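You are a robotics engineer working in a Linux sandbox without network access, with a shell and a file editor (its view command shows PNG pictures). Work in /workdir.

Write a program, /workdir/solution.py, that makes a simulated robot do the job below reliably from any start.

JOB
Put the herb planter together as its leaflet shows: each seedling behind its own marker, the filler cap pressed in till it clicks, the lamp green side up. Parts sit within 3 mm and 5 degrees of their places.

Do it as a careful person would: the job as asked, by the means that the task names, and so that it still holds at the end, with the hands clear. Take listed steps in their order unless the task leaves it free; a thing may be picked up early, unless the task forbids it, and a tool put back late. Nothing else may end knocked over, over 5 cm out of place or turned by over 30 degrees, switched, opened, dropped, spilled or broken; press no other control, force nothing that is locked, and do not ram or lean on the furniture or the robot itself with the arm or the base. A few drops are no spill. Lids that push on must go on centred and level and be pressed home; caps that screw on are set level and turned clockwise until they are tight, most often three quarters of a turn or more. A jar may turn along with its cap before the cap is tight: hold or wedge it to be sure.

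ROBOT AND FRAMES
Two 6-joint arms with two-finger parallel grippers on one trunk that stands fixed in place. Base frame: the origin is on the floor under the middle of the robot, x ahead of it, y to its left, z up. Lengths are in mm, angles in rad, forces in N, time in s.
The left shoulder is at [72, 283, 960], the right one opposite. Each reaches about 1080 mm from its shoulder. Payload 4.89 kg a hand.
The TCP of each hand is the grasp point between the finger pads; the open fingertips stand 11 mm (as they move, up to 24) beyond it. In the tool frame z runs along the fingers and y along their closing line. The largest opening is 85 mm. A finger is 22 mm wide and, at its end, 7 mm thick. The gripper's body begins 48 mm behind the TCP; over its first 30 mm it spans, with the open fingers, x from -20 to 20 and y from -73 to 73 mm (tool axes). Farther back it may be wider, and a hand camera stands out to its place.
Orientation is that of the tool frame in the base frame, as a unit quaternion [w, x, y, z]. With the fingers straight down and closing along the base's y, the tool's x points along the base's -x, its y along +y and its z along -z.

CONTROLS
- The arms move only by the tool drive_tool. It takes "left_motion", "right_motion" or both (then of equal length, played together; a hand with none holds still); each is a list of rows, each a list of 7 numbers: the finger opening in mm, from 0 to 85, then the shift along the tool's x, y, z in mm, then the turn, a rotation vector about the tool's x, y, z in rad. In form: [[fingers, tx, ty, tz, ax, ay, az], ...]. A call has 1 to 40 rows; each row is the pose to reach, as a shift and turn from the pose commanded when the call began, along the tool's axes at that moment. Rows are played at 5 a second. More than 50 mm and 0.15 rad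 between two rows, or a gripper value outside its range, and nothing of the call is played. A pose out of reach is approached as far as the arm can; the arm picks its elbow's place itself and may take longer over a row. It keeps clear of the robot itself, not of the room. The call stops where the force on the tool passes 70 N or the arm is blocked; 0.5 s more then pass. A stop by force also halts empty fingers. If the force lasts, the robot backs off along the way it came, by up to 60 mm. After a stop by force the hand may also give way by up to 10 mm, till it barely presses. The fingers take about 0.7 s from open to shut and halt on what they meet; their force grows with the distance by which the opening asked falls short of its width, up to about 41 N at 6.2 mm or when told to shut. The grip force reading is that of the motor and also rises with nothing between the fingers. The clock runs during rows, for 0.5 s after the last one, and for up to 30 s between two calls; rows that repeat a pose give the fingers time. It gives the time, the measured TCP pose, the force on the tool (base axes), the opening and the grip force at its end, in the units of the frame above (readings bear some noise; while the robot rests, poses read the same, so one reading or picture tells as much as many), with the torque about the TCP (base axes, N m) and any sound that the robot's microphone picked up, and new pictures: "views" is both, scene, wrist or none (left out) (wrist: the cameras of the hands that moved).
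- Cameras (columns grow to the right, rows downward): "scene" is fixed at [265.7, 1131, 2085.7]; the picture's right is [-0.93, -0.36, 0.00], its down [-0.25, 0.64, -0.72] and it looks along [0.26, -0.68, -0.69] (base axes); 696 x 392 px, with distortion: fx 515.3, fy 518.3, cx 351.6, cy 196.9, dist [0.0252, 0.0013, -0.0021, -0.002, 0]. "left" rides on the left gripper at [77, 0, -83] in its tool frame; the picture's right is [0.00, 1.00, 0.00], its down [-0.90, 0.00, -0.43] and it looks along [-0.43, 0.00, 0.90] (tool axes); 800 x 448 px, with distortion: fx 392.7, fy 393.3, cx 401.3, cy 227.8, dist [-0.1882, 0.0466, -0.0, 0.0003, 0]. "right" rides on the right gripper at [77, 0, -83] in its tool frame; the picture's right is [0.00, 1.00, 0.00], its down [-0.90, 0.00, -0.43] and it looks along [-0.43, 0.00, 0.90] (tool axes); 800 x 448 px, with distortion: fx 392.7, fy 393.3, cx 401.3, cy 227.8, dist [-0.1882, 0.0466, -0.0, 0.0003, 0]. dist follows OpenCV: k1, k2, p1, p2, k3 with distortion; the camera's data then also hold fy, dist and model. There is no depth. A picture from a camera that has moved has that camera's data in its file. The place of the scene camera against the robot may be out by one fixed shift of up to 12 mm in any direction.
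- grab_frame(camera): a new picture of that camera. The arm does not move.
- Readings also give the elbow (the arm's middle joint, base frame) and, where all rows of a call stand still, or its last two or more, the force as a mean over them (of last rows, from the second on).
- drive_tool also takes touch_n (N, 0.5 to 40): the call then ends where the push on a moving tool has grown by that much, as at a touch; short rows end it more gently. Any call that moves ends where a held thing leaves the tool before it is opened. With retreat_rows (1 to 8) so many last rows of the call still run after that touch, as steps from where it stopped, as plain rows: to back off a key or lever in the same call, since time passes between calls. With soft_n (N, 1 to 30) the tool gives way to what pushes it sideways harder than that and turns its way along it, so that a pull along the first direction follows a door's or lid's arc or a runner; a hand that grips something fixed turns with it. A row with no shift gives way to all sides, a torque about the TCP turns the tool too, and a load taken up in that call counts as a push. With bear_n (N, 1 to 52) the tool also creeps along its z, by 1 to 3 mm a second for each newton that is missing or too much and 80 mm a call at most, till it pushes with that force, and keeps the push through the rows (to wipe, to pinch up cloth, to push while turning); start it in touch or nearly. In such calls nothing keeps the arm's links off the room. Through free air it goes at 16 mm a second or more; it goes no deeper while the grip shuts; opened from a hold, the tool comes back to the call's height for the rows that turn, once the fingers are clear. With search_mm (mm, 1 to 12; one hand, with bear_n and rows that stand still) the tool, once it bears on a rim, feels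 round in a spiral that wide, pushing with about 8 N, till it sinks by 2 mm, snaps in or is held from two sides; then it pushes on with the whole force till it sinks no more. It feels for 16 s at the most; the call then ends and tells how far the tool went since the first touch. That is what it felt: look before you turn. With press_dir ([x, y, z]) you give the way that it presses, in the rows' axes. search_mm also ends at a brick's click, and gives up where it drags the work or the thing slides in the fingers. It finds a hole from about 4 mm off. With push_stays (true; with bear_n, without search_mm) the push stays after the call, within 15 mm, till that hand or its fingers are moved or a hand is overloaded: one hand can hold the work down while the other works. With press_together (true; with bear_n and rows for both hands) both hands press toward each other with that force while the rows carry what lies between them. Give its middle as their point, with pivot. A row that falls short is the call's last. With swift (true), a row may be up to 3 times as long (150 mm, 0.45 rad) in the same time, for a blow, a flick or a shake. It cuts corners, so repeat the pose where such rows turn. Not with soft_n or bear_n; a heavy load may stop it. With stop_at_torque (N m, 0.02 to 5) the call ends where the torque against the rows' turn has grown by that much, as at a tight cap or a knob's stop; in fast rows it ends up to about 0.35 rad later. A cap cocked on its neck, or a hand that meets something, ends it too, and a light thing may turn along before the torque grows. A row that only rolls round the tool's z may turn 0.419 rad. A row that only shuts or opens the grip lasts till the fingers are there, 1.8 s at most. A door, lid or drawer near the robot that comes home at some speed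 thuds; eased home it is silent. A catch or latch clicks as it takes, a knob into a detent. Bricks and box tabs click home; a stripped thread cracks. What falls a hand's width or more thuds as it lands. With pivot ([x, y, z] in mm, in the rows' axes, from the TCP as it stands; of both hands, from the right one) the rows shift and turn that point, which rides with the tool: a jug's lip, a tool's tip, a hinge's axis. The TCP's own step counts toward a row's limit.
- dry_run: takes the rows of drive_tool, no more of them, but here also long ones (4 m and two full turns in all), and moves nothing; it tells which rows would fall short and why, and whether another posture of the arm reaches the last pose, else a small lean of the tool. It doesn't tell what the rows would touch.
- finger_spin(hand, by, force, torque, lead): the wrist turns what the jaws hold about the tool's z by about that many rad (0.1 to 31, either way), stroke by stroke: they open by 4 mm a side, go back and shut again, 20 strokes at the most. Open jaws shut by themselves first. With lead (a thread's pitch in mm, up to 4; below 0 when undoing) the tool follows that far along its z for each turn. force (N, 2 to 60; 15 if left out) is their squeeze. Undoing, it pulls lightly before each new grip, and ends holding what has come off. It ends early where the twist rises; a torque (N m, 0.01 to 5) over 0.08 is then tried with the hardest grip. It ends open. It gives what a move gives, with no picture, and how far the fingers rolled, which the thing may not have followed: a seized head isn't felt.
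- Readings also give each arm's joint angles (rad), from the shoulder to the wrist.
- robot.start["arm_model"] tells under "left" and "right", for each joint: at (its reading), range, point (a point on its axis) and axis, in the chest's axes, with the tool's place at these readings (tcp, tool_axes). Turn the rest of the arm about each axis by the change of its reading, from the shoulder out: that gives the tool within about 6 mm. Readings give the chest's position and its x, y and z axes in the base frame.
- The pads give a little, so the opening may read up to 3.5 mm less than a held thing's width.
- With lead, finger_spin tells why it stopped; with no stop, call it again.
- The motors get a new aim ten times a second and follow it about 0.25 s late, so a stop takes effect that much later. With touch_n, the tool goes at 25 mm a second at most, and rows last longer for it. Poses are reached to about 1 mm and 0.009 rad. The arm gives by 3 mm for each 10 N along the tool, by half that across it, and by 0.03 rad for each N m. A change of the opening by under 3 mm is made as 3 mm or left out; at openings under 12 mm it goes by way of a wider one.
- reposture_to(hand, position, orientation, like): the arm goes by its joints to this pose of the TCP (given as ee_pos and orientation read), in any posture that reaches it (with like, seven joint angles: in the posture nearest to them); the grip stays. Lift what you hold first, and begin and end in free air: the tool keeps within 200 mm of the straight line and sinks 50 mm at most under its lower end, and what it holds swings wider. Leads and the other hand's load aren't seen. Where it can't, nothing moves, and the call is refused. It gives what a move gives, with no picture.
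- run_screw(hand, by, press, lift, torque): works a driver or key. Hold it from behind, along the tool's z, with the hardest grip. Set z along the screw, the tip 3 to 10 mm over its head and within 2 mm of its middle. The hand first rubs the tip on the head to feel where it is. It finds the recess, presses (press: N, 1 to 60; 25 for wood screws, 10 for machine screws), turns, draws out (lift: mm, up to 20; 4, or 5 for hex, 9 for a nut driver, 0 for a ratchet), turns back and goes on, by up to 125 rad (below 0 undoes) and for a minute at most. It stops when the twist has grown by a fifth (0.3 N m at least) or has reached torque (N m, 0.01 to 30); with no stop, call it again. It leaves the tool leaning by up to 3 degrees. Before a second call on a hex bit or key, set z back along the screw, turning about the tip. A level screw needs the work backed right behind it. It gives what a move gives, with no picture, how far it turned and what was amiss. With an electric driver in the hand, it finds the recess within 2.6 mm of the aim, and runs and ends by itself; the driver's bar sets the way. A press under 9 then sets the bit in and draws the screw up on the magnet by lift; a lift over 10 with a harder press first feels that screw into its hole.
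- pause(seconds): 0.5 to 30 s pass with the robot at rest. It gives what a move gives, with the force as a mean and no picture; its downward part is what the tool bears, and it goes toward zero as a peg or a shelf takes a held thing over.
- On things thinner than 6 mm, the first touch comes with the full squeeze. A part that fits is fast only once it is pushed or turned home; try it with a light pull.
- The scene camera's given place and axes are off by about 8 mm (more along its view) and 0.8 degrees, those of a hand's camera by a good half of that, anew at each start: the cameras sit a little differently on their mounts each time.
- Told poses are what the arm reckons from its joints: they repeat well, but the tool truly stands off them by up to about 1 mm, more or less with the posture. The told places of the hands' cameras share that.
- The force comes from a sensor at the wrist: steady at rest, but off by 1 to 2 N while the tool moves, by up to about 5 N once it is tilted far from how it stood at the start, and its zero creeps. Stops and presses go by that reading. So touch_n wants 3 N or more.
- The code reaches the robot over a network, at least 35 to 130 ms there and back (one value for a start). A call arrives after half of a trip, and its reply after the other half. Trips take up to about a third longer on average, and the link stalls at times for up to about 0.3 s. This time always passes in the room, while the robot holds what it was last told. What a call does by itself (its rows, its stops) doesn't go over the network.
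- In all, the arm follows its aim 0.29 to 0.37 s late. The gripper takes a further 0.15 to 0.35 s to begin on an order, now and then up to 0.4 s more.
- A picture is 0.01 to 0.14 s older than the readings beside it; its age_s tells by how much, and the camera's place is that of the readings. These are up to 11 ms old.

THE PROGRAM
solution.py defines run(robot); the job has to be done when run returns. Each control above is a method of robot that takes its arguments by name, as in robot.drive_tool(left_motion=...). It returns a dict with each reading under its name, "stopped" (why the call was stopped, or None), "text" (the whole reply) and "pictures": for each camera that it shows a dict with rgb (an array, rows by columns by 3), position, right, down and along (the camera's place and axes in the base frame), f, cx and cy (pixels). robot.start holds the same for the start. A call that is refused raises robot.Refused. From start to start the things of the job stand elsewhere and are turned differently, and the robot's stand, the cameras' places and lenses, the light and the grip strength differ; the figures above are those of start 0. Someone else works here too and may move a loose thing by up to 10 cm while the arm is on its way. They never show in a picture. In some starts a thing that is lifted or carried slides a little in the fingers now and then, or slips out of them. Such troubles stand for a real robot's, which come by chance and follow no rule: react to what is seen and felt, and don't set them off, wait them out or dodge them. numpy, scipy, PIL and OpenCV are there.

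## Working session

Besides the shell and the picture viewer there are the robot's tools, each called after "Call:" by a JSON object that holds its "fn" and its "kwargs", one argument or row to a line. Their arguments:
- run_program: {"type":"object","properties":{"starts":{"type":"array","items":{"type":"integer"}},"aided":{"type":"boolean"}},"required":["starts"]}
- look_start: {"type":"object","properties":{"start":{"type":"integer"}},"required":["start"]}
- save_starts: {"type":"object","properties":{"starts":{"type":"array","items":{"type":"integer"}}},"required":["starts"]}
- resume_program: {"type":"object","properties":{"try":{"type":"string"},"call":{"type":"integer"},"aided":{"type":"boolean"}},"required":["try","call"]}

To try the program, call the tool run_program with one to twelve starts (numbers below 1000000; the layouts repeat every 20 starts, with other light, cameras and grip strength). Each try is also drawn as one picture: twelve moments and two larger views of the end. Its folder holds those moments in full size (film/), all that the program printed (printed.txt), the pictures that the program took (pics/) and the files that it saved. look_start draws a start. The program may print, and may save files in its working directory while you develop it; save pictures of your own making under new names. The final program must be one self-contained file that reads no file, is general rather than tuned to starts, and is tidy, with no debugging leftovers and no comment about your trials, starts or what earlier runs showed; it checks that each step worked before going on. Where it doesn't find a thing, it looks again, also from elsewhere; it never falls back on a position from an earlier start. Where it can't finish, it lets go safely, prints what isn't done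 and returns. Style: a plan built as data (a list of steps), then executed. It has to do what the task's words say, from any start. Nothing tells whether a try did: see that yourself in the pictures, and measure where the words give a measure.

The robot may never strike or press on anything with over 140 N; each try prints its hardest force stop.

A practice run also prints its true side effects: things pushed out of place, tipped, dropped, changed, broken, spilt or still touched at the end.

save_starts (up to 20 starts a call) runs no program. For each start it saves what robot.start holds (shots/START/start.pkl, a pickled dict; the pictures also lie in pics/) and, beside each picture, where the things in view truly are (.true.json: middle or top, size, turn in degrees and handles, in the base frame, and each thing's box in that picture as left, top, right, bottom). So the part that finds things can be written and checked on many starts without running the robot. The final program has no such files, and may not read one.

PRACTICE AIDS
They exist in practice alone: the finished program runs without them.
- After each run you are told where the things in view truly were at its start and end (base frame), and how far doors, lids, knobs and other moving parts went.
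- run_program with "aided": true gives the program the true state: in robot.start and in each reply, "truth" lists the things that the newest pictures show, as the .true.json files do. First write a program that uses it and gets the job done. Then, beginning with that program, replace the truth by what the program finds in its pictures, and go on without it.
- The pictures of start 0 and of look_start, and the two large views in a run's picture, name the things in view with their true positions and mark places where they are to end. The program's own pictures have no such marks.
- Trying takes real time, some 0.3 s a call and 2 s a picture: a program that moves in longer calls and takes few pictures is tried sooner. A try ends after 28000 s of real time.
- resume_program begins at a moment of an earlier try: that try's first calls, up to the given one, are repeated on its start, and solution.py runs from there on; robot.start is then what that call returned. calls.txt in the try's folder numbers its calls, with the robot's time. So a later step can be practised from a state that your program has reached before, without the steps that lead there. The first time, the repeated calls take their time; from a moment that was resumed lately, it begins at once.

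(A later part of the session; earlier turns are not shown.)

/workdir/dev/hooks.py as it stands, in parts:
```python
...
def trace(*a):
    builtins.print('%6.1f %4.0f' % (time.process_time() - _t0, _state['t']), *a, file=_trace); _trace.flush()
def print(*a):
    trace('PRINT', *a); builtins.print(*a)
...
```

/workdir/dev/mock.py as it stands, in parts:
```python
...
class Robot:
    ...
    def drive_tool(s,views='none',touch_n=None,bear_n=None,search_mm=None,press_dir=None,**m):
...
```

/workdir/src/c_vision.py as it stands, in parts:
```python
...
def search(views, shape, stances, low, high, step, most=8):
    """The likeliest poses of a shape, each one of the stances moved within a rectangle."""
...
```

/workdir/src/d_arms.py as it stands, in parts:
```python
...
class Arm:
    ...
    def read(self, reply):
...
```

View /workdir/runs/022_start119/film.png

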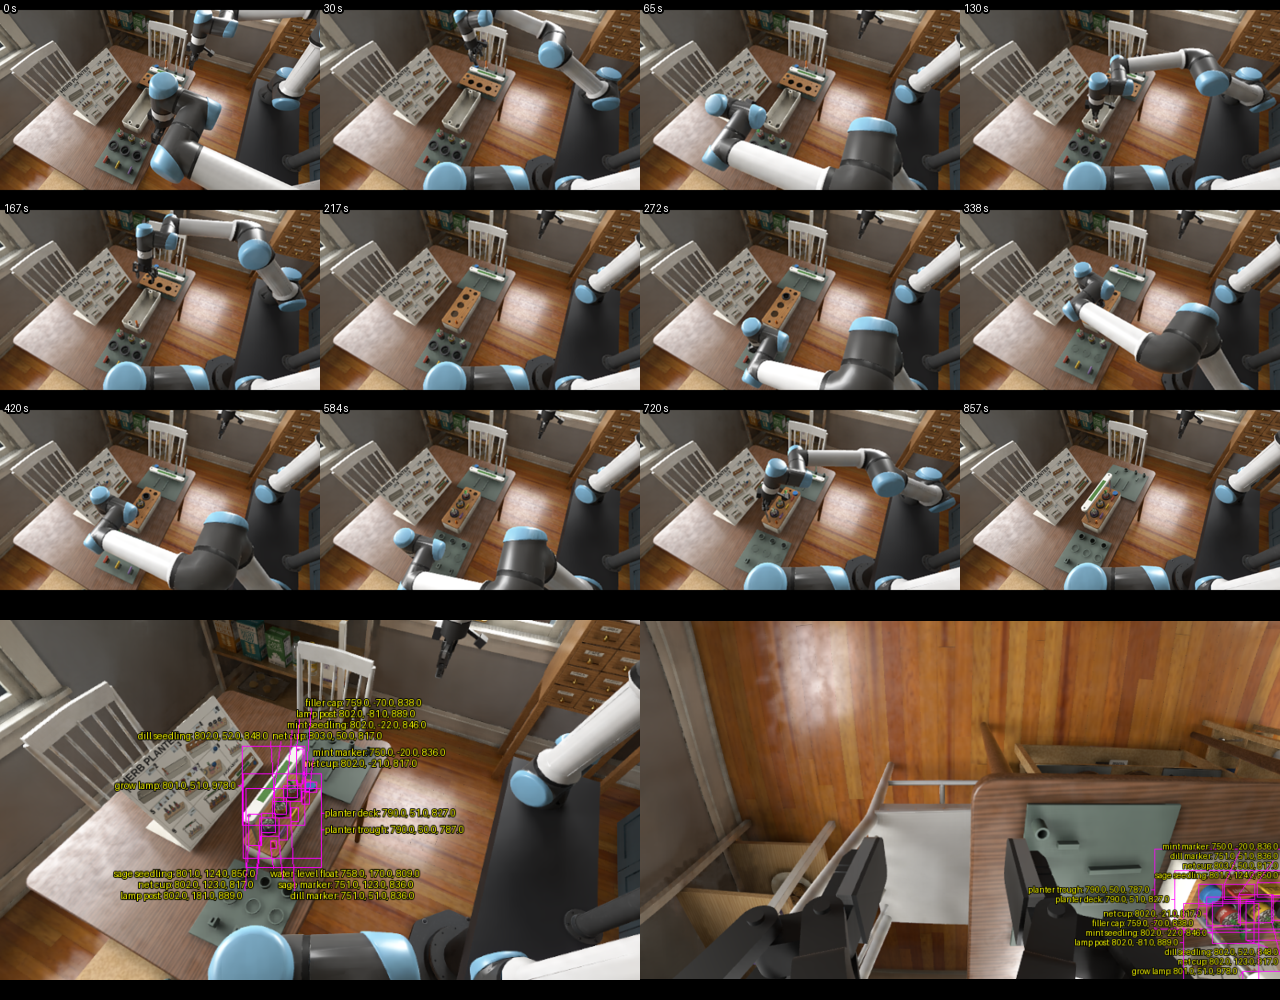

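```bash
cd /workdir && sed -n 163,246p runs/022_start119/trace.txt | cut -c1-230; for s in 100 101 102; do echo == $s; grep -n "FETCH.*seedling\| w 30" runs/022_start$s/trace.txt | cut -c1-200; done
```

```text
  49.2  338 STATE 109 sage seedling
  50.2  338 FETCH sage seedling [667.57 254.3  826.05] left cost 5.7 ((0, 0, -8), 0, 35, 7) tilt 0 slack 287 roll 3
  50.3  342 view 46 left [667.8 253.7 904.5] call 110
  50.3  342   fit#386 sage seedling [46] [667.63 254.14 825.99] d [ 0.06 -0.15 -0.06] [0. 0. 0.] e0.76 c0.87 n56 
  50.3  347   call 112 left {'touch_n': 5} [667.8, 254.1, 834.3] F [0.7, 0.1, 1.0] w 47.0 47.3 0.1 
  50.4  348   call 113 left {} [667.8, 254.1, 834.4] F [0.8, 0.0, 1.0] w 47.0 47.3 0.0 
  50.4  348 view 47 left [667.8 254.1 834.4] call 113
  50.5  348   fit#387 sage seedling [46, 47] [667.88 254.04 825.76] d [ 0.25 -0.1  -0.23] [0.   0.01 0.  ] e0.79 c0.94 n119 
  50.5  351   call 114 left {} [667.8, 254.1, 834.7] F [0.8, -0.2, 2.4] w 30.0 31.2 2.4 
  50.5  352 view 48 left [667.6 254.2 900.8] call 115
  50.5  352   fit#388 sage seedling [48] [-0.39  0.23  8.8 ] d [-0.27  0.23  0.16] [ 0.17 -1.01  0.  ] e0.66 c0.98 n45 HAND
  51.0  352   SLIDE sage seedling [-1.52  0.26  2.13] [ 0.2  -0.48  0.  ]
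  51.4  357 view 49 left [800.5 122.6 952.4] call 116
  51.5  358 view 50 left [800.6 122.8 938.7] call 117
  51.6  358   fit#424 sage seedling [49, 50] [-1.57  0.32 10.65] d [ 0.04  0.08 -0.11] [0.14 0.1  0.  ] e0.86 c0.91 n98 HAND
  51.7  358   fit#425 deck [49, 50] [789.55  50.58 835.08] d [-0.26  0.02 -0.04] [ 0.11  0.01 -0.  ] e0.85 c0.97 n268 
  51.7  361   call 119 left {'touch_n': 5} [799.7, 122.5, 930.5] F [0.3, -0.1, 0.7] w 30.0 31.2 2.6 
  51.7  367   call 123 left {'touch_n': 5} [800.4, 122.8, 919.5] F [0.8, 0.6, 0.7] w 30.0 31.2 1.9 
  51.7  370   call 124 left {'touch_n': 5} [800.0, 122.5, 879.3] F [-0.2, 0.2, 0.5] w 30.0 31.2 2.4 
  51.7  372   call 125 left {'touch_n': 5} [799.9, 122.5, 871.6] F [0.2, 0.6, 1.5] w 30.0 31.2 1.9 
  51.7  372 LOWERED sage seedling left -1.3 early 0.0 side [-0.15  0.02] tool [-0.01  0.01 -1.  ] roll -3
  51.7  374   call 126 left {} [799.9, 122.5, 871.6] F [-0.3, 0.3, 1.8] w 47.0 46.8 0.1 
  51.8  376 view 51 left [800.6 121.9 942. ] call 127
  51.8  376   fit#426 sage seedling [51] [798.7  124.18 862.78] d [-2.86  1.65  0.57] [-0.26 -0.29 -0.  ] e0.80 c0.57 n38 
  51.8  376 STATE 127 dill seedling
  52.7  376 FETCH dill seedling [742.72 259.2  825.72] left cost 6.4 ((0, 0, -8), 0, 35, 7) tilt 0 slack 215 roll 2
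  52.7  380 view 52 left [743.4 258.9 904.5] call 128
  52.8  380   fit#427 dill seedling [52] [742.95 258.83 825.49] d [ 0.23 -0.37 -0.23] [0. 0. 0.] e0.75 c0.97 n55 
  52.8  385   call 130 left {'touch_n': 5} [742.7, 258.5, 833.5] F [0.1, 0.8, 0.4] w 47.0 46.8 0.2 
  52.8  386   call 131 left {} [742.6, 258.5, 833.5] F [0.1, 1.0, 0.2] w 47.0 46.8 0.0 
  52.9  386 view 53 left [742.6 258.5 833.5] call 131
  52.9  386   fit#428 dill seedling [52, 53] [743.1  258.83 825.07] d [ 0.14 -0.   -0.42] [0. 0. 0.] e0.81 c0.99 n118 
  52.9  388   call 132 left {} [742.7, 258.5, 833.9] F [0.4, 0.5, 1.8] w 30.0 30.7 2.8 
  53.0  390 view 54 left [742.4 258.4 899.9] call 133
  53.0  390   fit#429 dill seedling [54] [-0.77  0.2   9.12] d [-0.24  0.2   0.69] [-0.01 -0.27 -0.  ] e0.80 c0.98 n47 HAND
  53.8  396 view 55 left [801.7  51.  950.8] call 134
  53.9  397 view 56 left [801.3  50.9 937.4] call 135
  54.0  397   fit#465 dill seedling [55, 56] [-0.7   0.27  9.07] d [-0.17  0.27  0.64] [ 0.05 -0.16  0.  ] e0.79 c0.91 n92 HAND
  54.9  397   fit#501 deck [55, 56] [789.5   50.59 835.41] d [-0.05  0.01  0.33] [ 0.07 -0.01 -0.03] e0.97 c0.96 n218 
  54.9  400   call 137 left {'touch_n': 5} [800.6, 50.7, 928.4] F [0.5, -0.1, 1.1] w 30.0 30.7 2.1 
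  54.9  406   call 141 left {'touch_n': 5} [801.5, 51.3, 918.7] F [0.1, -0.3, -0.4] w 30.0 30.7 2.2 
  55.0  410   call 142 left {'touch_n': 5} [801.1, 50.9, 878.1] F [-0.4, 1.0, 0.8] w 30.0 30.7 2.5 
  55.0  412   call 143 left {'touch_n': 5} [801.3, 50.8, 870.8] F [0.2, 0.4, 0.2] w 30.0 30.7 2.5 
  55.0  412 LOWERED dill seedling left -0.7 early 0.0 side [0.46 0.01] tool [-0.    0.01 -1.  ] roll -28
  55.0  414   call 144 left {} [801.3, 50.8, 870.8] F [0.1, 0.4, 0.5] w 47.0 47.6 0.1 
  55.0  415 view 57 left [801.5  50.6 940.7] call 145
  55.1  415   fit#502 dill seedling [57] [800.4   51.93 862.7 ] d [-1.1   1.39  0.29] [-0.13  0.23  0.  ] e0.83 c0.67 n38 
  55.1  415 STATE 145 mint seedling
  55.9  415 FETCH mint seedling [817.33 264.04 825.69] left cost 6.9 ((0, 0, -8), 0, 35, 7) tilt 0 slack 143 roll 2
  56.0  420 view 58 left [817.7 264.1 904.1] call 146
  56.0  420   fit#503 mint seedling [58] [817.53 263.55 825.36] d [ 0.2  -0.49 -0.33] [-0. -0. -0.] e0.76 c0.97 n55 
  56.0  425   call 148 left {'touch_n': 5} [817.4, 263.8, 833.7] F [0.3, 0.1, 1.1] w 47.0 47.6 0.0 
  56.0  426   call 149 left {} [817.4, 263.8, 833.9] F [0.4, 0.1, 1.0] w 47.0 47.6 0.0 
  56.1  426 view 59 left [817.4 263.8 833.9] call 149
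  56.1  426   fit#504 mint seedling [58, 59] [817.7  263.55 825.17] d [ 0.17 -0.   -0.19] [-0. -0. -0.] e0.81 c0.94 n118 
  56.1  428   call 150 left {} [817.5, 263.7, 834.5] F [0.4, -0.1, 2.4] w 30.0 25.2 15.2 {'stopped': 'stopped in row 4 (left hand): the held thing left the tool; the commanded pose is now the measured one'}
  56.1  430   call 151 left {} [817.5, 263.7, 834.3] F [0.4, 0.3, 0.7] w 30.0 29.9 0.6 
  56.2  432 view 60 left [817.  263.6 900.3] call 152
  56.2  432   fit#505 mint seedling [60] [-0.73  0.27  9.19] d [-0.42  0.27  0.45] [0.32 0.15 0.  ] e0.82 c0.98 n49 HAND
  57.0  438 view 61 left [800.9 -21.2 952.1] call 153
  57.1  439 view 62 left [800.9 -21.2 937.9] call 154
  57.2  439   fit#541 mint seedling [61, 62] [-0.68  0.41  9.09] d [-0.37  0.41  0.35] [0.39 0.19 0.  ] e0.78 c0.95 n94 HAND
  58.1  439   fit#577 deck [61, 62] [789.28  50.52 835.61] d [-0.22 -0.06  0.2 ] [ 0.05 -0.01 -0.02] e0.98 c0.99 n171 
  58.1  442   call 156 left {'touch_n': 5} [800.7, -21.4, 928.1] F [0.0, -0.3, 0.0] w 30.0 29.9 0.7 
  58.1  448   call 160 left {'touch_n': 5} [801.0, -21.6, 918.9] F [0.5, 0.2, 0.1] w 30.0 29.9 0.3 
  58.1  451   call 161 left {'touch_n': 5} [801.0, -21.8, 877.2] F [0.4, 0.8, 0.9] w 30.0 29.9 1.3 
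  58.1  453   call 162 left {'touch_n': 5} [801.1, -21.8, 870.8] F [0.3, 0.0, 0.6] w 30.0 29.9 0.8 
  58.1  453 LOWERED mint seedling left -0.8 early 0.0 side [ 0.71 -0.44] tool [ 0.  0. -1.] roll -23
  58.1  455   call 163 left {} [801.1, -21.8, 870.8] F [0.6, 0.0, 0.8] w 47.0 46.8 0.0 
  58.1  457 view 63 left [800.8 -21.  941.9] call 164
  58.2  457   fit#578 mint seedling [63] [801.97 -20.04 863.06] d [0.76 1.47 0.5 ] [-0.52  0.45  0.  ] e0.50 c0.61 n39 
  58.2  457 HUNT mint seedling [801.21 -21.51 862.55]
  58.5  469 view 64 right [ 738.8   51.2 1003.8] call 166
  58.6  475 view 65 right [ 782.8  -28.  1004.8] call 167
  58.6  481 view 66 right [ 802.1 -116.8 1002.3] call 168
  58.9  481   fit#579 deck [64, 65, 66] [789.16  51.17 835.68] d [-0.12  0.64  0.07] [ 0.07 -0.   -0.06] e0.97 c0.98 n410 
  58.9  481   fit#580 mint seedling [64, 65, 66] [801.16 -21.33 861.8 ] d [-0.05  0.19 -0.75] [ 1.09 -0.38 -0.  ] e0.59 c0.71 n114 
  59.1  481   fit#581 cup [64, 65, 66] [800.94 123.23 845.68] d [-0.36  0.11 -0.08] [0.1 0.3 0. ] e0.74 c0.79 n142 
  59.2  481   fit#582 cup [64, 65, 66] [801.67  50.68 845.58] d [ 0.51 -0.45 -0.1 ] [0.53 0.14 0.  ] e0.74 c0.82 n172 
  59.2  481   fit#583 cup [64, 65, 66] [800.73 -21.07 845.27] d [-0.28 -0.2  -0.33] [ 0.49 -0.15 -0.  ] e0.82 c0.85 n167 
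  59.3  481   fit#584 sage seedling [64, 65, 66] [799.29 124.4  862.2 ] d [-2.02  1.29 -0.56] [-0.   -0.02 -0.  ] e0.77 c0.67 n102 
  59.4  481   fit#585 dill seedling [64, 65, 66] [800.76  52.2  861.48] d [-0.4   1.09 -1.2 ] [-0.3   0.08  0.  ] e0.82 c0.87 n114 
  59.4  481 HUNTED mint seedling [801.16 -21.33 861.8 ] [-0.01 -0.02  1.  ] []
  59.4  481 STATE 168 sage marker
== 100
319: 141.3  698 FETCH sage seedling [673.92 204.28 825.22] left cost 6.2 ((0, 0, -8), 0, 35, 7) tilt 0 slack 266 roll 7
326: 141.5  714   call 191 left {} [674.5, 203.9, 833.8] F [0.3, 0.0, 2.1] w 30.0 31.1 2.7 
336: 142.9  725   call 197 left {'touch_n': 5} [801.5, 71.0, 927.8] F [0.3, 0.0, 0.3] w 30.0 31.1 2.5 
337: 142.9  731   call 201 left {'touch_n': 5} [801.4, 71.3, 917.9] F [0.5, -0.1, 0.5] w 30.0 31.1 2.3 
338: 142.9  734   call 202 left {'touch_n': 5} [801.4, 71.5, 876.4] F [0.2, -0.3, 0.3] w 30.0 31.1 2.8 
339: 142.9  736   call 203 left {'touch_n': 5} [801.3, 71.5, 869.9] F [-0.3, -0.2, 0.5] w 30.0 31.1 1.9 
358: 145.2  757 FETCH dill seedling [748.95 204.52 824.89] left cost 6.6 ((0, 0, -8), 0, 35, 7) tilt 0 slack 197 roll 7
365: 145.5  772   call 213 left {} [749.5, 203.6, 833.9] F [0.5, 0.2, 1.6] w 30.0 30.8 2.7 
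375: 147.8  786   call 219 left {'touch_n': 5} [801.2, -0.8, 928.8] F [0.9, 0.2, 0.5] w 30.0 30.8 2.9 
376: 147.8  792   call 223 left {'touch_n': 5} [800.8, -0.6, 917.8] F [-0.1, -0.4, 0.5] w 30.0 30.8 2.6 
377: 147.8  795   call 224 left {'touch_n': 5} [801.3, -0.3, 877.6] F [0.2, -0.3, 0.7] w 30.0 30.8 2.9 
378: 147.8  797   call 225 left {'touch_n': 5} [801.1, 0.1, 870.1] F [0.0, -0.4, 0.2] w 30.0 30.8 2.3 
398: 150.1  824 FETCH mint seedling [825.47 203.83 824.37] left cost 8.1 ((0, 0, -8), 0, 35, 7) tilt 0 slack 123 roll 6
405: 150.5  848   call 238 left {} [823.9, 204.3, 832.8] F [-0.1, 0.5, 1.8] w 30.0 31.1 2.4 
418: 154.3  865   call 245 left {'touch_n': 5} [800.7, -74.1, 926.9] F [-0.1, 0.3, 0.4] w 30.0 30.8 2.4 
419: 154.3  871   call 249 left {'touch_n': 5} [800.5, -73.7, 916.9] F [0.1, 0.1, 0.2] w 30.0 31.1 2.4 
420: 154.3  874   call 250 left {'touch_n': 5} [800.3, -73.7, 875.0] F [0.0, 0.4, 0.2] w 30.0 30.8 2.6 
421: 154.3  876   call 251 left {'touch_n': 5} [800.8, -73.7, 869.6] F [0.0, 0.6, 0.4] w 30.0 30.8 2.3 
== 101
208:  72.6  446 FETCH sage seedling [675.25 254.86 825.14] left cost 5.8 ((0, 0, -8), 0, 35, 7) tilt 0 slack 282 roll 3
215:  72.9  461   call 142 left {} [675.9, 255.6, 833.9] F [-0.5, 0.0, -0.2] w 30.0 31.2 1.8 
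222:  74.8  471   call 147 left {'touch_n': 5} [808.7, 117.0, 927.9] F [0.0, 0.2, -0.4] w 30.0 31.2 2.8 
223:  74.8  477   call 151 left {'touch_n': 5} [809.5, 116.7, 917.9] F [-0.5, 0.3, -0.4] w 30.0 31.2 2.2 
224:  74.8  480   call 152 left {'touch_n': 5} [809.3, 116.8, 877.1] F [-0.7, 0.1, -0.3] w 30.0 31.2 2.4 
225:  74.8  482   call 153 left {'touch_n': 5} [809.8, 116.8, 869.7] F [-0.7, 0.6, -0.1] w 30.0 31.2 2.4 
244:  77.0  502 FETCH dill seedling [750.31 255.22 824.87] left cost 6.4 ((0, 0, -8), 0, 35, 7) tilt 0 slack 209 roll 3
251:  77.3  517   call 163 left {} [750.7, 255.6, 834.6] F [-0.2, -0.4, 1.0] w 30.0 31.2 2.9 
261:  80.7  532   call 169 left {'touch_n': 5} [803.2, 45.9, 928.7] F [-0.7, 0.4, -0.2] w 30.0 31.2 2.8 
262:  80.7  538   call 173 left {'touch_n': 5} [803.4, 45.9, 919.2] F [-0.5, 0.4, -1.2] w 30.0 31.2 1.7 
263:  80.7  540   call 174 left {'touch_n': 5} [803.7, 46.1, 877.2] F [-0.9, 0.4, -0.2] w 30.0 31.2 2.1 
264:  80.7  542   call 175 left {'touch_n': 5} [803.7, 46.1, 871.3] F [-0.4, 0.0, -0.5] w 30.0 31.2 2.5 
270:  81.8  546 FETCH mint seedling [825.16 254.84 824.27] left cost 6.9 ((0, 0, -8), 0, 35, 7) tilt 0 slack 136 roll 2
277:  82.1  559   call 182 left {} [825.6, 254.9, 832.7] F [-0.9, -0.1, 1.1] w 30.0 31.2 2.2 
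287:  85.3  574   call 188 left {'touch_n': 5} [798.2, -25.8, 927.5] F [-0.8, 0.4, -0.5] w 30.0 31.2 2.6 
288:  85.3  578   call 191 left {'touch_n': 5} [798.0, -25.9, 916.9] F [-0.4, -0.7, 0.2] w 30.0 31.2 2.7 
289:  85.3  581   call 192 left {'touch_n': 5} [797.9, -25.3, 875.9] F [-0.8, 0.3, -0.3] w 30.0 31.2 2.6 
290:  85.3  583   call 193 left {'touch_n': 5} [797.8, -25.1, 870.2] F [-0.9, 0.0, -0.7] w 30.0 31.2 2.7 
== 102
171:  52.4  351 FETCH sage seedling [674.88 255.6  824.45] left cost 5.7 ((0, 0, -8), 0, 35, 7) tilt 0 slack 282 roll 3
178:  52.6  364   call 121 left {} [674.5, 255.6, 834.0] F [-0.4, -0.3, 2.6] w 30.0 30.1 3.8 
188:  55.0  376   call 127 left {'touch_n': 5} [800.8, 121.8, 928.8] F [0.2, -0.6, -0.6] w 30.0 30.1 4.2 
189:  55.1  382   call 131 left {'touch_n': 5} [800.9, 121.8, 919.1] F [0.2, -0.1, -0.6] w 30.0 30.1 3.2 
190:  55.1  385   call 132 left {'touch_n': 5} [800.9, 121.7, 877.6] F [0.0, -0.4, -0.4] w 30.0 30.1 3.4 
191:  55.1  387   call 133 left {'touch_n': 5} [800.7, 121.9, 871.1] F [0.2, -0.3, 0.1] w 30.0 30.1 3.3 
210:  57.3  407 FETCH dill seedling [749.18 255.75 825.28] left cost 6.3 ((0, 0, -8), 0, 35, 7) tilt 0 slack 210 roll 3
217:  57.5  422   call 143 left {} [749.3, 255.3, 834.3] F [0.2, -0.2, -0.1] w 30.0 30.8 2.3 {'stopped': 'stopped in row 4 (left hand): the held thing left the tool; the commanded pose is now the meas
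218:  57.5  423   call 144 left {} [749.3, 255.2, 834.3] F [0.2, -0.4, -0.3] w 30.0 30.8 2.6 
228:  60.4  437   call 150 left {'touch_n': 5} [801.4, 50.6, 927.9] F [-0.4, -0.7, -0.7] w 30.0 30.8 2.6 
229:  60.4  443   call 154 left {'touch_n': 5} [801.5, 50.8, 918.4] F [-0.2, -0.5, -0.7] w 30.0 30.8 2.3 
230:  60.4  446   call 155 left {'touch_n': 5} [802.0, 50.4, 877.3] F [-0.2, -0.3, -1.0] w 30.0 30.8 2.5 
231:  60.4  448   call 156 left {'touch_n': 5} [801.7, 50.6, 870.9] F [0.0, -0.6, -0.8] w 30.0 30.8 2.5 
237:  61.4  451 FETCH mint seedling [824.04 255.91 824.76] left cost 6.8 ((0, 0, -8), 0, 35, 7) tilt 0 slack 137 roll 2
244:  61.6  464   call 163 left {} [824.8, 255.4, 832.8] F [0.3, -0.3, -0.4] w 30.0 30.4 0.1 {'stopped': 'stopped in row 4 (left hand): the held thing left the tool; the commanded pose is now the meas
245:  61.6  465   call 164 left {} [824.8, 255.5, 832.7] F [0.2, -0.3, -0.4] w 30.0 30.8 0.1 
255:  64.6  479   call 170 left {'touch_n': 5} [800.8, -22.0, 927.7] F [-0.3, -0.5, -0.7] w 30.0 30.8 0.6 
256:  64.6  485   call 174 left {'touch_n': 5} [801.1, -20.9, 917.8] F [-0.3, -0.3, -0.7] w 30.0 30.8 1.1 
257:  64.6  488   call 175 left {'touch_n': 5} [801.2, -21.2, 875.8] F [-0.3, -0.2, -0.4] w 30.0 30.8 0.7 
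258:  64.6  490   call 176 left {'touch_n': 5} [801.4, -21.3, 870.1] F [-0.1, -0.1, -0.8] w 30.0 30.8 0.4 
```

```bash
cd /workdir && grep -n "^15[01]\b\|^ *15[01]" runs/022_start119/calls.txt | cut -c1-600; head -3 runs/022_start119/calls.txt | cut -c1-300; echo; for r in runs/02[012]_*; do grep -H "call.*{} .* w \(30.0\|48.5\|33.0\|22.0\|2[0-9].[0-9]\) " $r/trace.txt 2>/dev/null | sed 's/runs.//; s/.trace.txt//' | awk '{ $2=""; print }' | sed 's/\[[^]]*\] F//; s/the commanded.*//' | cut -c1-170; done | grep "stopped" 
```

```text
150:150 428.4 s drive_tool
151:151 429.9 s drive_tool
1 1.4 s drive_tool
2 4.4 s drive_tool
3 7.5 s drive_tool

020_start12:  call 53 left {}  [0.6, 0.0, -0.5] w 30.0 30.8 2.4 {'stopped': 'stopped in row 4 (left hand): the held thing left the tool; 
021_start101:  293 call 76 left {}  [-0.2, -0.4, 0.3] w 48.5 48.4 0.0 {'stopped': 'stopped in row 32 (left hand): the held thing left the tool; 
021_start102:  550 call 133 left {}  [-0.2, -0.7, -0.6] w 30.0 30.4 0.2 {'stopped': 'stopped in row 4 (left hand): the held thing left the tool; 
021_start102:  622 call 166 left {}  [0.0, -0.2, -0.1] w 30.0 30.8 2.7 {'stopped': 'stopped in row 4 (left hand): the held thing left the tool; 
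021_start103:  709 call 152 left {}  [0.1, -0.2, 0.2] w 30.0 30.4 0.7 {'stopped': 'stopped in row 4 (left hand): the held thing left the tool; 
021_start104:  530 call 124 left {}  [0.7, 0.7, 0.2] w 30.0 33.6 1.4 {'stopped': 'stopped in row 4 (left hand): the held thing left the tool; 
021_start111:  286 call 75 left {}  [0.1, -1.3, 0.3] w 48.5 47.1 0.0 {'stopped': 'stopped in row 20 (left hand): the held thing left the tool; 
021_start111:  690 call 160 left {}  [-0.2, -0.5, 0.1] w 30.0 30.3 0.2 {'stopped': 'stopped in row 4 (left hand): the held thing left the tool; 
021_start111:  824 call 191 left {}  [0.2, -0.9, 0.9] w 30.0 30.0 0.6 {'stopped': 'stopped in row 4 (left hand): the held thing left the tool; 
021_start119:  587 call 164 left {}  [-0.3, 0.8, 0.4] w 30.0 30.7 2.1 {'stopped': 'stopped in row 4 (left hand): the held thing left the tool; 
021_start119:  666 call 189 left {}  [1.8, -0.1, -0.2] w 30.0 33.5 0.0 {'stopped': 'stopped in row 4 (left hand): the held thing left the tool; 
022_start102:  422 call 143 left {}  [0.2, -0.2, -0.1] w 30.0 30.8 2.3 {'stopped': 'stopped in row 4 (left hand): the held thing left the tool; 
022_start102:  464 call 163 left {}  [0.3, -0.3, -0.4] w 30.0 30.4 0.1 {'stopped': 'stopped in row 4 (left hand): the held thing left the tool; 
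022_start119:  428 call 150 left {}  [0.4, -0.1, 2.4] w 30.0 25.2 15.2 {'stopped': 'stopped in row 4 (left hand): the held thing left the tool; 
```

```bash
cd /workdir && cat > solution.py <<'EOF'
import numpy as np
def run(robot):
    f = open('trace.txt', 'w')
    def row(w, d=0.0): return [w, 0, 0, d, 0, 0, 0]
    def rd(o): return '%.2f:%.1f/%.1f%s' % (o['time_s'] - t0, o['left_grip_width'], o['left_finger_force'], '!' if o.get('stopped') else '')
    t0 = 0
    o = robot.dry_run(left_motion=[row(47)])
    print(list(o.keys()), file=f)
    print(o['text'][:400], file=f)
    for k in range(14):
        o = robot.drive_tool(left_motion=[row(47)] * 4, views='none'); t0 = o['time_s']
        out = [rd(o)]
        o = robot.drive_tool(left_motion=[row(30)] * (1 if k % 2 else 4), views='none'); out.append(rd(o))
        for _ in range(4):
            o = robot.pause(seconds=0.5); out.append(rd(o))
        print(k, *out, file=f); f.flush()
EOF
echo ok
```

```text
ok
```

Call:
{"fn": "resume_program", "kwargs": {
  "try": "022_start119",
  "call": 149,
  "aided": true
}}

```text
start 119: the program ran to its end; ended at 539 s after 85 calls; force stops 0; side effects: herb plug mint broken; herb plug mint is still touched; picture: runs/023_start119/film.png
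truly, at the start (base frame, mm): planter trough middle [790.0, 50.0, 787.0], turned -90.0 degrees; water-level float middle [820.0, -370.0, 811.0], turned -90.0 degrees; planter deck middle [790.0, -205.0, 772.0], turned 0.0 degrees; net cup middle [663.0, 329.0, 785.0], turned -86.0 degrees; sage seedling middle [668.0, 254.0, 814.0], turned -86.0 degrees; sage marker middle [658.0, 409.0, 785.0], turned -86.0 degrees; net cup middle [738.0, 334.0, 785.0], turned -86.0 degrees; dill seedling middle [743.0, 259.0, 812.0], turned -86.0 degrees; dill marker middle [733.0, 413.0, 785.0], turned -86.0 degrees; net cup middle [813.0, 338.0, 785.0], turned -86.0 degrees; mint seedling middle [818.0, 263.0, 810.0], turned -86.0 degrees; mint marker middle [808.0, 418.0, 785.0], turned -86.0 degrees; lamp post middle [665.0, -370.0, 857.0], turned -90.0 degrees; lamp post middle [735.0, -370.0, 857.0], turned -90.0 degrees; grow lamp middle [790.0, -317.0, 778.0], turned 0.0 degrees; filler cap middle [905.0, -367.0, 767.0], turned 0.0 degrees
truly, at the end (base frame, mm): planter trough middle [790.0, 50.0, 787.0], turned -90.0 degrees; water-level float middle [758.0, 170.0, 809.0], turned -15.0 degrees; planter deck middle [790.0, 51.0, 827.0], turned -90.0 degrees; net cup middle [801.0, -22.0, 817.0], turned -149.0 degrees; sage seedling middle [800.0, 124.0, 850.0], turned -101.0 degrees; sage marker middle [658.0, 409.0, 785.0], turned -86.0 degrees; net cup middle [802.0, 50.0, 817.0], turned -88.0 degrees; dill seedling middle [801.0, 51.0, 848.0], turned -131.0 degrees; dill marker middle [733.0, 413.0, 785.0], turned -86.0 degrees; net cup middle [801.0, 122.0, 817.0], turned -86.0 degrees; mint seedling middle [818.0, 264.0, 810.0], turned -86.0 degrees; mint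 marker middle [808.0, 418.0, 785.0], turned -86.0 degrees; lamp post middle [665.0, -370.0, 857.0], turned -90.0 degrees; lamp post middle [735.0, -370.0, 857.0], turned -90.0 degrees; grow lamp middle [790.0, -317.0, 778.0], turned 0.0 degrees; filler cap middle [905.0, -367.0, 767.0], turned 0.0 degrees
```

```bash
cd /workdir && cat runs/023_start119/trace.txt
```

```text
['stopped', 'text', 'every row is in reach', 'truth', 'pictures']
every row is in reach
0 0.00:47.6/0.0 1.90:25.2/15.4! 2.90:29.9/0.9 4.00:29.9/0.9 5.00:29.9/1.3 6.10:29.9/0.7
1 0.00:46.8/0.0 1.30:30.4/0.8 2.40:30.4/0.8 3.40:30.4/0.9 4.50:30.4/1.1 5.60:30.4/0.7
2 0.00:47.3/0.1 2.00:30.4/0.3 3.10:30.4/0.9 4.10:30.4/0.7 5.20:30.4/1.2 6.20:30.4/1.0
3 0.00:47.3/0.1 1.60:28.9/1.8 2.60:28.9/1.5 3.70:28.9/1.8 4.80:28.9/1.5 5.80:28.9/1.5
4 0.00:47.6/0.1 1.90:29.9/0.1 3.00:29.9/0.9 4.10:29.9/0.9 5.10:29.9/1.0 6.20:29.9/0.4
5 0.00:46.8/0.1 1.60:29.9/1.2 2.70:29.9/0.7 3.70:29.9/0.5 4.80:29.9/0.6 5.90:29.9/0.2
6 0.00:47.3/0.1 2.00:30.4/0.8 3.00:30.4/0.3 4.10:30.4/1.2 5.20:30.4/0.7 6.20:30.4/0.9
7 0.00:47.3/0.0 1.80:39.5/1.1! 2.80:30.4/0.6 3.90:30.4/0.7 5.00:30.4/0.6 6.00:30.4/0.6
8 0.00:47.3/0.0 2.00:30.4/0.5 3.00:30.4/0.5 4.10:30.4/0.2 5.10:30.4/0.2 6.20:30.4/0.7
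9 0.00:47.3/0.1 1.70:28.9/1.5 2.80:28.9/1.6 3.80:28.9/1.9 4.90:28.9/1.8 6.00:28.9/1.5
10 0.00:47.6/0.0 2.00:30.4/0.0! 3.00:30.4/1.0 4.10:30.4/0.6 5.10:30.4/0.8 6.20:30.4/0.6
11 0.00:47.6/0.1 1.30:30.7/0.1 2.40:30.7/0.5 3.50:30.7/0.5 4.50:30.7/0.4 5.60:30.7/0.4
12 0.00:47.6/0.0 2.00:29.9/0.9 3.10:29.9/1.2 4.10:29.9/0.6 5.20:29.9/0.9 6.30:29.9/0.9
13 0.00:46.8/0.2 1.60:29.9/0.8 2.80:29.9/0.8 3.90:29.9/0.4 4.90:29.9/0.6 6.00:29.9/0.5
```

```bash
cd /workdir && cat > solution.py <<'EOF'
import numpy as np
def run(robot):
    f = open('trace.txt', 'w')
    def row(w, d=0.0): return [w, 0, 0, d, 0, 0, 0]
    def go(rows):
        return robot.drive_tool(right_motion=rows, views='none')
    sign = 1
    for name, start in (('A', 47), ('C', 33.5)):
      for k in range(90):
        o = go([row(start)] * 4); o = go([row(start)] * 1); t0 = o['time_s']; w0 = o['right_grip_width']
        n = 1 + k % 6
        sign = -sign
        o = go([row(30, sign * 0.7 * (j + 1)) for j in range(n)] if k % 12 < 6 else [row(30)] * n)
        p = robot.pause(seconds=0.5)
        print(name, 'move' if k % 12 < 6 else 'still', n, w0, '%.2f' % (o['time_s'] - t0), o['right_grip_width'], p['right_grip_width'], file=f); f.flush()
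EOF
echo ok
```

```text
ok
```

Call:
{"fn": "resume_program", "kwargs": {
  "try": "022_start119",
  "call": 149,
  "aided": true
}}

```text
start 119: the program ran to its end; ended at 1430 s after 720 calls; force stops 0; side effects: none; picture: runs/024_start119/film.png
truly, at the start (base frame, mm): planter trough middle [790.0, 50.0, 787.0], turned -90.0 degrees; water-level float middle [820.0, -370.0, 811.0], turned -90.0 degrees; planter deck middle [790.0, -205.0, 772.0], turned 0.0 degrees; net cup middle [663.0, 329.0, 785.0], turned -86.0 degrees; sage seedling middle [668.0, 254.0, 814.0], turned -86.0 degrees; sage marker middle [658.0, 409.0, 785.0], turned -86.0 degrees; net cup middle [738.0, 334.0, 785.0], turned -86.0 degrees; dill seedling middle [743.0, 259.0, 812.0], turned -86.0 degrees; dill marker middle [733.0, 413.0, 785.0], turned -86.0 degrees; net cup middle [813.0, 338.0, 785.0], turned -86.0 degrees; mint seedling middle [818.0, 263.0, 810.0], turned -86.0 degrees; mint marker middle [808.0, 418.0, 785.0], turned -86.0 degrees; lamp post middle [665.0, -370.0, 857.0], turned -90.0 degrees; lamp post middle [735.0, -370.0, 857.0], turned -90.0 degrees; grow lamp middle [790.0, -317.0, 778.0], turned 0.0 degrees; filler cap middle [905.0, -367.0, 767.0], turned 0.0 degrees
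truly, at the end (base frame, mm): planter trough middle [790.0, 50.0, 787.0], turned -90.0 degrees; water-level float middle [758.0, 170.0, 809.0], turned -15.0 degrees; planter deck middle [790.0, 51.0, 827.0], turned -90.0 degrees; net cup middle [801.0, -22.0, 817.0], turned -149.0 degrees; sage seedling middle [800.0, 124.0, 850.0], turned -101.0 degrees; sage marker middle [658.0, 409.0, 785.0], turned -86.0 degrees; net cup middle [802.0, 50.0, 817.0], turned -88.0 degrees; dill seedling middle [801.0, 51.0, 848.0], turned -131.0 degrees; dill marker middle [733.0, 413.0, 785.0], turned -86.0 degrees; net cup middle [801.0, 122.0, 817.0], turned -86.0 degrees; mint seedling middle [818.0, 263.0, 810.0], turned -86.0 degrees; mint marker middle [808.0, 418.0, 785.0], turned -86.0 degrees; lamp post middle [665.0, -370.0, 857.0], turned -90.0 degrees; lamp post middle [735.0, -370.0, 857.0], turned -90.0 degrees; grow lamp middle [790.0, -317.0, 778.0], turned 0.0 degrees; filler cap middle [905.0, -367.0, 767.0], turned 0.0 degrees
```

```bash
cd /workdir && sort -k1,1 -k2,2 -k3,3n runs/024_start119/trace.txt | awk '{k=$1" "$2" "$3; a[k]=a[k]"  "$4">"$6"@"$5"|"$7} END{for(k in a) print k":"a[k]}' | sort
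```

```text
A move 1:  47.3>30.4@1.30|30.4  47.3>30.4@1.40|30.4  47.3>30.4@1.40|30.4  47.3>30.4@1.40|30.4  47.3>30.4@1.40|30.4  47.3>30.4@1.40|30.4  47.3>30.4@1.50|30.4  47.3>30.4@1.60|30.4
A move 2:  47.3>30.4@1.50|30.4  47.3>30.4@1.50|30.4  47.3>30.4@1.60|30.4  47.3>30.4@1.60|30.4  47.3>30.4@1.60|30.4  47.3>30.4@1.60|30.4  47.3>30.4@1.70|30.4  47.3>30.4@1.90|30.4
A move 3:  47.3>30.4@1.70|30.4  47.3>30.4@1.70|30.4  47.3>30.4@1.70|30.4  47.3>30.4@1.80|30.4  47.3>30.4@1.80|30.4  47.3>30.4@1.80|30.4  47.3>30.4@1.80|30.4  47.3>30.4@1.80|30.4
A move 4:  47.3>30.4@1.90|30.4  47.3>30.4@1.90|30.4  47.3>30.4@1.90|30.4  47.3>30.4@2.00|30.4  47.3>30.4@2.00|30.4  47.3>30.4@2.00|30.4  47.3>30.4@2.00|30.4  47.3>30.4@2.00|30.4
A move 5:  47.3>30.4@2.10|30.4  47.3>30.4@2.20|30.4  47.3>30.4@2.20|30.4  47.3>30.4@2.20|30.4  47.3>30.4@2.30|30.4  47.3>30.4@2.30|30.4  47.3>30.4@2.30|30.4  47.3>30.4@2.60|30.4
A move 6:  47.3>30.4@2.30|30.4  47.3>30.4@2.40|30.4  47.3>30.4@2.40|30.4  47.3>30.4@2.40|30.4  47.3>30.4@2.40|30.4  47.3>30.4@2.50|30.4  47.3>30.4@2.50|30.4  47.3>30.4@2.60|30.4
A still 1:  47.3>30.4@1.30|30.4  47.3>30.4@1.30|30.4  47.3>30.4@1.40|30.4  47.3>30.4@1.40|30.4  47.3>30.4@1.40|30.4  47.3>30.4@1.50|30.4  47.3>30.4@1.60|30.4
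A still 2:  47.3>30.4@1.50|30.4  47.3>30.4@1.50|30.4  47.3>30.4@1.60|30.4  47.3>30.4@1.60|30.4  47.3>30.4@1.60|30.4  47.3>30.4@1.60|30.4  47.3>30.4@1.60|30.4
A still 3:  47.3>30.4@1.70|30.4  47.3>30.4@1.80|30.4  47.3>30.4@1.80|30.4  47.3>30.4@1.80|30.4  47.3>30.4@1.80|30.4  47.3>30.4@1.90|30.4  47.3>30.4@1.90|30.4
A still 4:  47.3>30.4@1.90|30.4  47.3>30.4@1.90|30.4  47.3>30.4@2.00|30.4  47.3>30.4@2.00|30.4  47.3>30.4@2.00|30.4  47.3>30.4@2.00|30.4  47.3>30.4@2.10|30.4
A still 5:  47.3>30.4@2.10|30.4  47.3>30.4@2.20|30.4  47.3>30.4@2.20|30.4  47.3>30.4@2.20|30.4  47.3>30.4@2.20|30.4  47.3>30.4@2.30|30.4  47.3>30.4@2.30|30.4
A still 6:  47.3>30.4@2.30|30.4  47.3>30.4@2.30|30.4  47.3>30.4@2.30|30.4  47.3>30.4@2.30|30.4  47.3>30.4@2.40|30.4  47.3>30.4@2.40|30.4  47.3>30.4@2.50|30.4
C move 1:  33.3>29.9@1.60|29.9  33.3>29.9@1.60|29.9  33.3>30.4@1.60|30.4  33.3>29.9@1.70|29.9  33.3>29.9@1.70|29.9  33.3>29.9@1.70|29.9  33.3>29.9@1.70|29.9  33.3>30.4@1.70|30.4
C move 2:  33.3>29.9@1.20|29.9  33.3>29.9@1.20|29.9  33.3>29.9@1.20|29.9  33.3>29.9@1.20|29.9  33.3>30.4@1.20|29.9  33.3>29.9@1.80|29.9  33.3>29.9@1.80|29.9  33.3>30.4@1.90|30.4
C move 3:  33.3>29.9@1.30|29.9  33.3>29.9@1.30|29.9  33.3>29.9@1.30|29.9  33.3>29.9@1.30|29.9  33.3>30.4@1.30|30.4  33.3>30.4@1.30|30.4  33.3>29.9@1.40|29.9  33.3>29.9@1.40|29.9
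C move 4:  33.3>29.9@1.50|29.9  33.3>29.9@1.50|29.9  33.3>29.9@1.60|29.9  33.3>29.9@1.60|29.9  33.3>29.9@1.60|29.9  33.3>29.9@1.60|29.9  33.3>30.4@1.60|30.4  33.3>30.4@1.60|30.4
C move 5:  33.3>29.9@1.70|29.9  33.3>29.9@1.70|29.9  33.3>29.9@1.70|29.9  33.3>29.9@1.70|29.9  33.3>30.4@1.70|30.4  33.3>30.4@1.70|30.4  33.3>29.9@1.80|29.9  33.3>29.9@1.80|29.9
C move 6:  33.3>29.9@1.90|29.9  33.3>29.9@2.00|29.9  33.3>29.9@2.00|29.9  33.3>29.9@2.00|29.9  33.3>29.9@2.00|29.9  33.3>29.9@2.00|29.9  33.3>29.9@2.00|29.9  33.3>30.4@2.00|30.4
C still 1:  33.3>29.9@1.60|29.9  33.3>29.9@1.60|29.9  33.3>29.9@1.60|29.9  33.3>29.9@1.60|29.9  33.3>29.9@1.70|29.9  33.3>29.9@1.70|29.9  33.3>30.4@1.70|30.4
C still 2:  33.3>29.9@1.10|29.9  33.3>30.4@1.10|30.4  33.3>29.9@1.20|29.9  33.3>29.9@1.80|29.9  33.3>29.9@1.90|29.9  33.3>29.9@1.90|29.9  33.3>29.9@1.90|29.9
C still 3:  33.3>29.9@1.30|29.9  33.3>29.9@1.30|29.9  33.3>29.9@1.30|29.9  33.3>29.9@1.40|29.9  33.3>29.9@1.40|29.9  33.3>29.9@1.40|29.9  33.3>30.4@1.40|30.4
C still 4:  33.3>29.9@1.50|29.9  33.3>29.9@1.50|29.9  33.3>30.4@1.50|30.4  33.3>29.9@1.60|29.9  33.3>29.9@1.60|29.9  33.3>29.9@1.60|29.9  33.3>29.9@1.60|29.9
C still 5:  33.3>29.9@1.70|29.9  33.3>29.9@1.70|29.9  33.3>29.9@1.80|29.9  33.3>29.9@1.80|29.9  33.3>29.9@1.80|29.9  33.3>29.9@1.80|29.9  33.3>30.4@1.80|30.4
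C still 6:  33.3>29.9@1.90|29.9  33.3>29.9@1.90|29.9  33.3>29.9@1.90|29.9  33.3>30.4@1.90|30.4  33.3>29.9@2.00|29.9  33.3>29.9@2.00|29.9  33.3>29.9@2.00|29.9
```

```bash
cd /workdir && python3 - <<'EOF'
import glob,re
rows=[]
for r in sorted(glob.glob('runs/02[012]_*')):
    try: t={int(l.split()[0]):float(l.split()[1]) for l in open(r+'/calls.txt') if l[0].isdigit()}
    except Exception as e: continue
    try: L=open(r+'/trace.txt').read().split('\n')
    except: continue
    prev=None
    for l in L:
        m=re.search(r'call (\d+) (\w+) (\{.*?\}) .* w ([\d.]+) ([\d.]+) ([\d.]+)(.*)',l)
        if not m: continue
        n,side,opt,ask,w,f,rest=m.groups(); n=int(n)
        if prev and opt=='{}' and float(ask) in (30,48.5,33) and float(prev[0])>float(ask) and n in t and n-1 in t:
            rows.append((float(ask),round(t[n]-t[n-1],1),prev[1],w,f,'STOP' if 'left the tool' in rest else '',r[5:],side))
        prev=(ask,w)
for x in sorted(rows): print(*x)
EOF
```

```text
30.0 1.9 46.8 30.8 2.5  020_start12 left
30.0 1.9 47.6 30.1 3.8  022_start102 left
30.0 2.0 46.8 31.2 2.2  022_start101 left
30.0 2.0 46.9 30.8 2.7  022_start100 left
30.0 2.0 47.2 30.8 2.4 STOP 020_start12 left
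30.0 2.0 47.6 25.2 15.2 STOP 022_start119 left
30.0 2.1 46.8 30.8 2.2  020_start12 left
30.0 2.1 47.1 30.3 0.2 STOP 021_start111 left
30.0 2.1 47.3 31.2 2.4  022_start119 left
30.0 2.2 46.9 31.4 1.7  021_start103 left
30.0 2.2 47.2 30.0 2.0  021_start103 left
30.0 2.2 47.2 30.8 2.3 STOP 022_start102 left
30.0 2.2 47.2 31.2 2.9  022_start101 left
30.0 2.2 47.6 30.1 3.3  021_start102 left
30.0 2.2 47.6 30.8 2.7 STOP 021_start102 left
30.0 2.2 47.6 31.1 2.4  022_start100 left
30.0 2.3 46.8 30.7 2.8  022_start119 left
30.0 2.3 47.2 30.4 0.7 STOP 021_start103 left
30.0 2.3 47.2 31.1 2.1  021_start100 left
30.0 2.3 47.2 31.1 2.7  022_start100 left
30.0 2.3 47.2 31.1 3.0  021_start100 left
30.0 2.3 47.6 30.4 0.1 STOP 022_start102 left
30.0 2.3 47.6 30.4 0.2 STOP 021_start102 left
30.0 2.3 47.7 33.6 1.4 STOP 021_start104 left
30.0 2.4 47.1 30.0 0.6 STOP 021_start111 left
30.0 2.4 47.2 29.7 4.4  021_start103 left
30.0 2.4 47.2 30.9 2.9  021_start104 left
30.0 2.5 46.8 30.3 1.5  021_start111 left
30.0 2.6 47.7 30.3 2.7  021_start111 left
30.0 2.7 46.9 30.8 3.1  021_start100 left
30.0 2.7 47.3 30.7 2.1 STOP 021_start119 left
30.0 3.0 47.1 28.8 3.6  021_start111 left
30.0 3.0 47.3 33.5 0.0 STOP 021_start119 left
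30.0 3.1 47.3 31.2 2.2  021_start119 left
30.0 3.1 47.5 31.2 1.8  022_start101 left
33.0 2.0 48.1 36.0 16.6  020_start6 right
33.0 2.1 47.9 35.7 16.7  022_start102 right
33.0 2.1 48.3 35.7 19.7  022_start100 right
33.0 2.3 48.4 35.6 20.0  022_start119 right
33.0 2.5 47.9 35.7 19.0  021_start100 right
33.0 2.5 48.4 35.5 17.5  022_start101 right
48.5 1.9 67.9 51.4 12.1  022_start100 left
48.5 1.9 68.2 52.1 11.5  022_start102 left
48.5 1.9 68.4 52.0 7.9  022_start101 left
48.5 2.0 68.2 52.1 11.7  022_start102 left
48.5 2.0 68.2 52.1 11.9  022_start102 left
48.5 2.1 67.9 51.4 11.6  022_start100 left
48.5 2.1 67.9 51.4 12.1  021_start100 left
48.5 2.1 68.0 52.0 7.6  021_start109 left
48.5 2.1 68.2 51.4 12.0  022_start100 left
48.5 2.1 68.4 52.0 10.6  022_start119 left
48.5 2.1 68.4 52.0 10.8  022_start119 left
48.5 2.1 68.4 52.0 7.6  021_start109 left
48.5 2.2 67.9 51.4 11.0  022_start100 left
48.5 2.2 68.2 52.1 11.1  021_start102 left
48.5 2.2 68.2 52.1 12.0  021_start102 left
48.5 2.2 68.4 52.0 7.6  021_start101 left
48.5 2.2 68.4 52.0 8.1  022_start101 left
48.5 2.2 68.4 53.2 11.0  022_start101 left
48.5 2.3 68.4 51.9 12.0  021_start116 left
48.5 2.3 68.4 52.0 10.9  021_start119 left
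48.5 2.4 68.0 51.2 12.1  021_start103 left
48.5 2.4 68.0 51.5 13.8  021_start103 left
48.5 2.4 68.2 51.4 12.0  021_start100 left
48.5 2.4 68.2 52.1 12.0  021_start102 left
48.5 2.4 68.4 51.3 14.4  021_start111 left
48.5 2.4 68.4 52.0 8.7  021_start101 left
48.5 2.4 68.5 51.7 9.0  021_start104 left
48.5 2.5 67.9 51.4 11.0  021_start100 left
48.5 2.5 68.4 51.3 14.4  021_start111 left
48.5 2.6 68.4 51.6 13.3  021_start116 left
48.5 2.7 68.2 51.4 11.9  021_start100 left
48.5 2.7 68.4 52.0 11.6  021_start119 left
48.5 2.8 68.3 51.2 12.9  021_start103 left
48.5 2.8 68.4 52.0 12.6  022_start119 left
48.5 2.8 68.5 51.7 9.6  021_start104 right
48.5 3.1 68.5 52.1 9.1  021_start104 left
48.5 3.1 68.7 51.3 14.2  021_start111 left
48.5 3.3 68.4 51.5 11.9  021_start119 left
```

```bash
cd /workdir && cat > solution.py <<'EOF'
import numpy as np
def run(robot):
    f = open('trace.txt', 'w')
    def row(w, d=0.0): return [w, 0, 0, d, 0, 0, 0]
    def go(rows):
        return robot.drive_tool(left_motion=rows, views='none')
    def rd(o): return '%.1f:%.1f/%.1f%s' % (o['time_s'] - t0, o['left_grip_width'], o['left_finger_force'], '!' if o.get('stopped') else '')
    for ask in (38, 34, 33, 32, 31.5, 31):
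        out = []
        for k in range(8):
            o = go([row(47)] * 2); t0 = o['time_s']; w0 = o['left_grip_width']
            o = go([row(ask)] * 4); out.append('%.1f>' % w0 + rd(o))
            if o['stopped']: out.append(rd(robot.pause(seconds=0.5)))
        print(ask, *out, file=f); f.flush()
EOF
```

```text
(no output)
```

Call:
{"fn": "resume_program", "kwargs": {
  "try": "022_start119",
  "call": 149,
  "aided": true
}}

```text
start 119: the program ran to its end; ended at 600 s after 99 calls; force stops 0; side effects: herb plug mint is still touched; picture: runs/025_start119/film.png
truly, at the start (base frame, mm): planter trough middle [790.0, 50.0, 787.0], turned -90.0 degrees; water-level float middle [820.0, -370.0, 811.0], turned -90.0 degrees; planter deck middle [790.0, -205.0, 772.0], turned 0.0 degrees; net cup middle [663.0, 329.0, 785.0], turned -86.0 degrees; sage seedling middle [668.0, 254.0, 814.0], turned -86.0 degrees; sage marker middle [658.0, 409.0, 785.0], turned -86.0 degrees; net cup middle [738.0, 334.0, 785.0], turned -86.0 degrees; dill seedling middle [743.0, 259.0, 812.0], turned -86.0 degrees; dill marker middle [733.0, 413.0, 785.0], turned -86.0 degrees; net cup middle [813.0, 338.0, 785.0], turned -86.0 degrees; mint seedling middle [818.0, 263.0, 810.0], turned -86.0 degrees; mint marker middle [808.0, 418.0, 785.0], turned -86.0 degrees; lamp post middle [665.0, -370.0, 857.0], turned -90.0 degrees; lamp post middle [735.0, -370.0, 857.0], turned -90.0 degrees; grow lamp middle [790.0, -317.0, 778.0], turned 0.0 degrees; filler cap middle [905.0, -367.0, 767.0], turned 0.0 degrees
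truly, at the end (base frame, mm): planter trough middle [790.0, 50.0, 787.0], turned -90.0 degrees; water-level float middle [758.0, 170.0, 809.0], turned -15.0 degrees; planter deck middle [790.0, 51.0, 827.0], turned -90.0 degrees; net cup middle [801.0, -22.0, 817.0], turned -149.0 degrees; sage seedling middle [800.0, 124.0, 850.0], turned -101.0 degrees; sage marker middle [658.0, 409.0, 785.0], turned -86.0 degrees; net cup middle [802.0, 50.0, 817.0], turned -88.0 degrees; dill seedling middle [801.0, 51.0, 848.0], turned -131.0 degrees; dill marker middle [733.0, 413.0, 785.0], turned -86.0 degrees; net cup middle [801.0, 122.0, 817.0], turned -86.0 degrees; mint seedling middle [818.0, 264.0, 810.0], turned -85.0 degrees; mint marker middle [808.0, 418.0, 785.0], turned -86.0 degrees; lamp post middle [665.0, -370.0, 857.0], turned -90.0 degrees; lamp post middle [735.0, -370.0, 857.0], turned -90.0 degrees; grow lamp middle [790.0, -317.0, 778.0], turned 0.0 degrees; filler cap middle [905.0, -367.0, 767.0], turned 0.0 degrees
```

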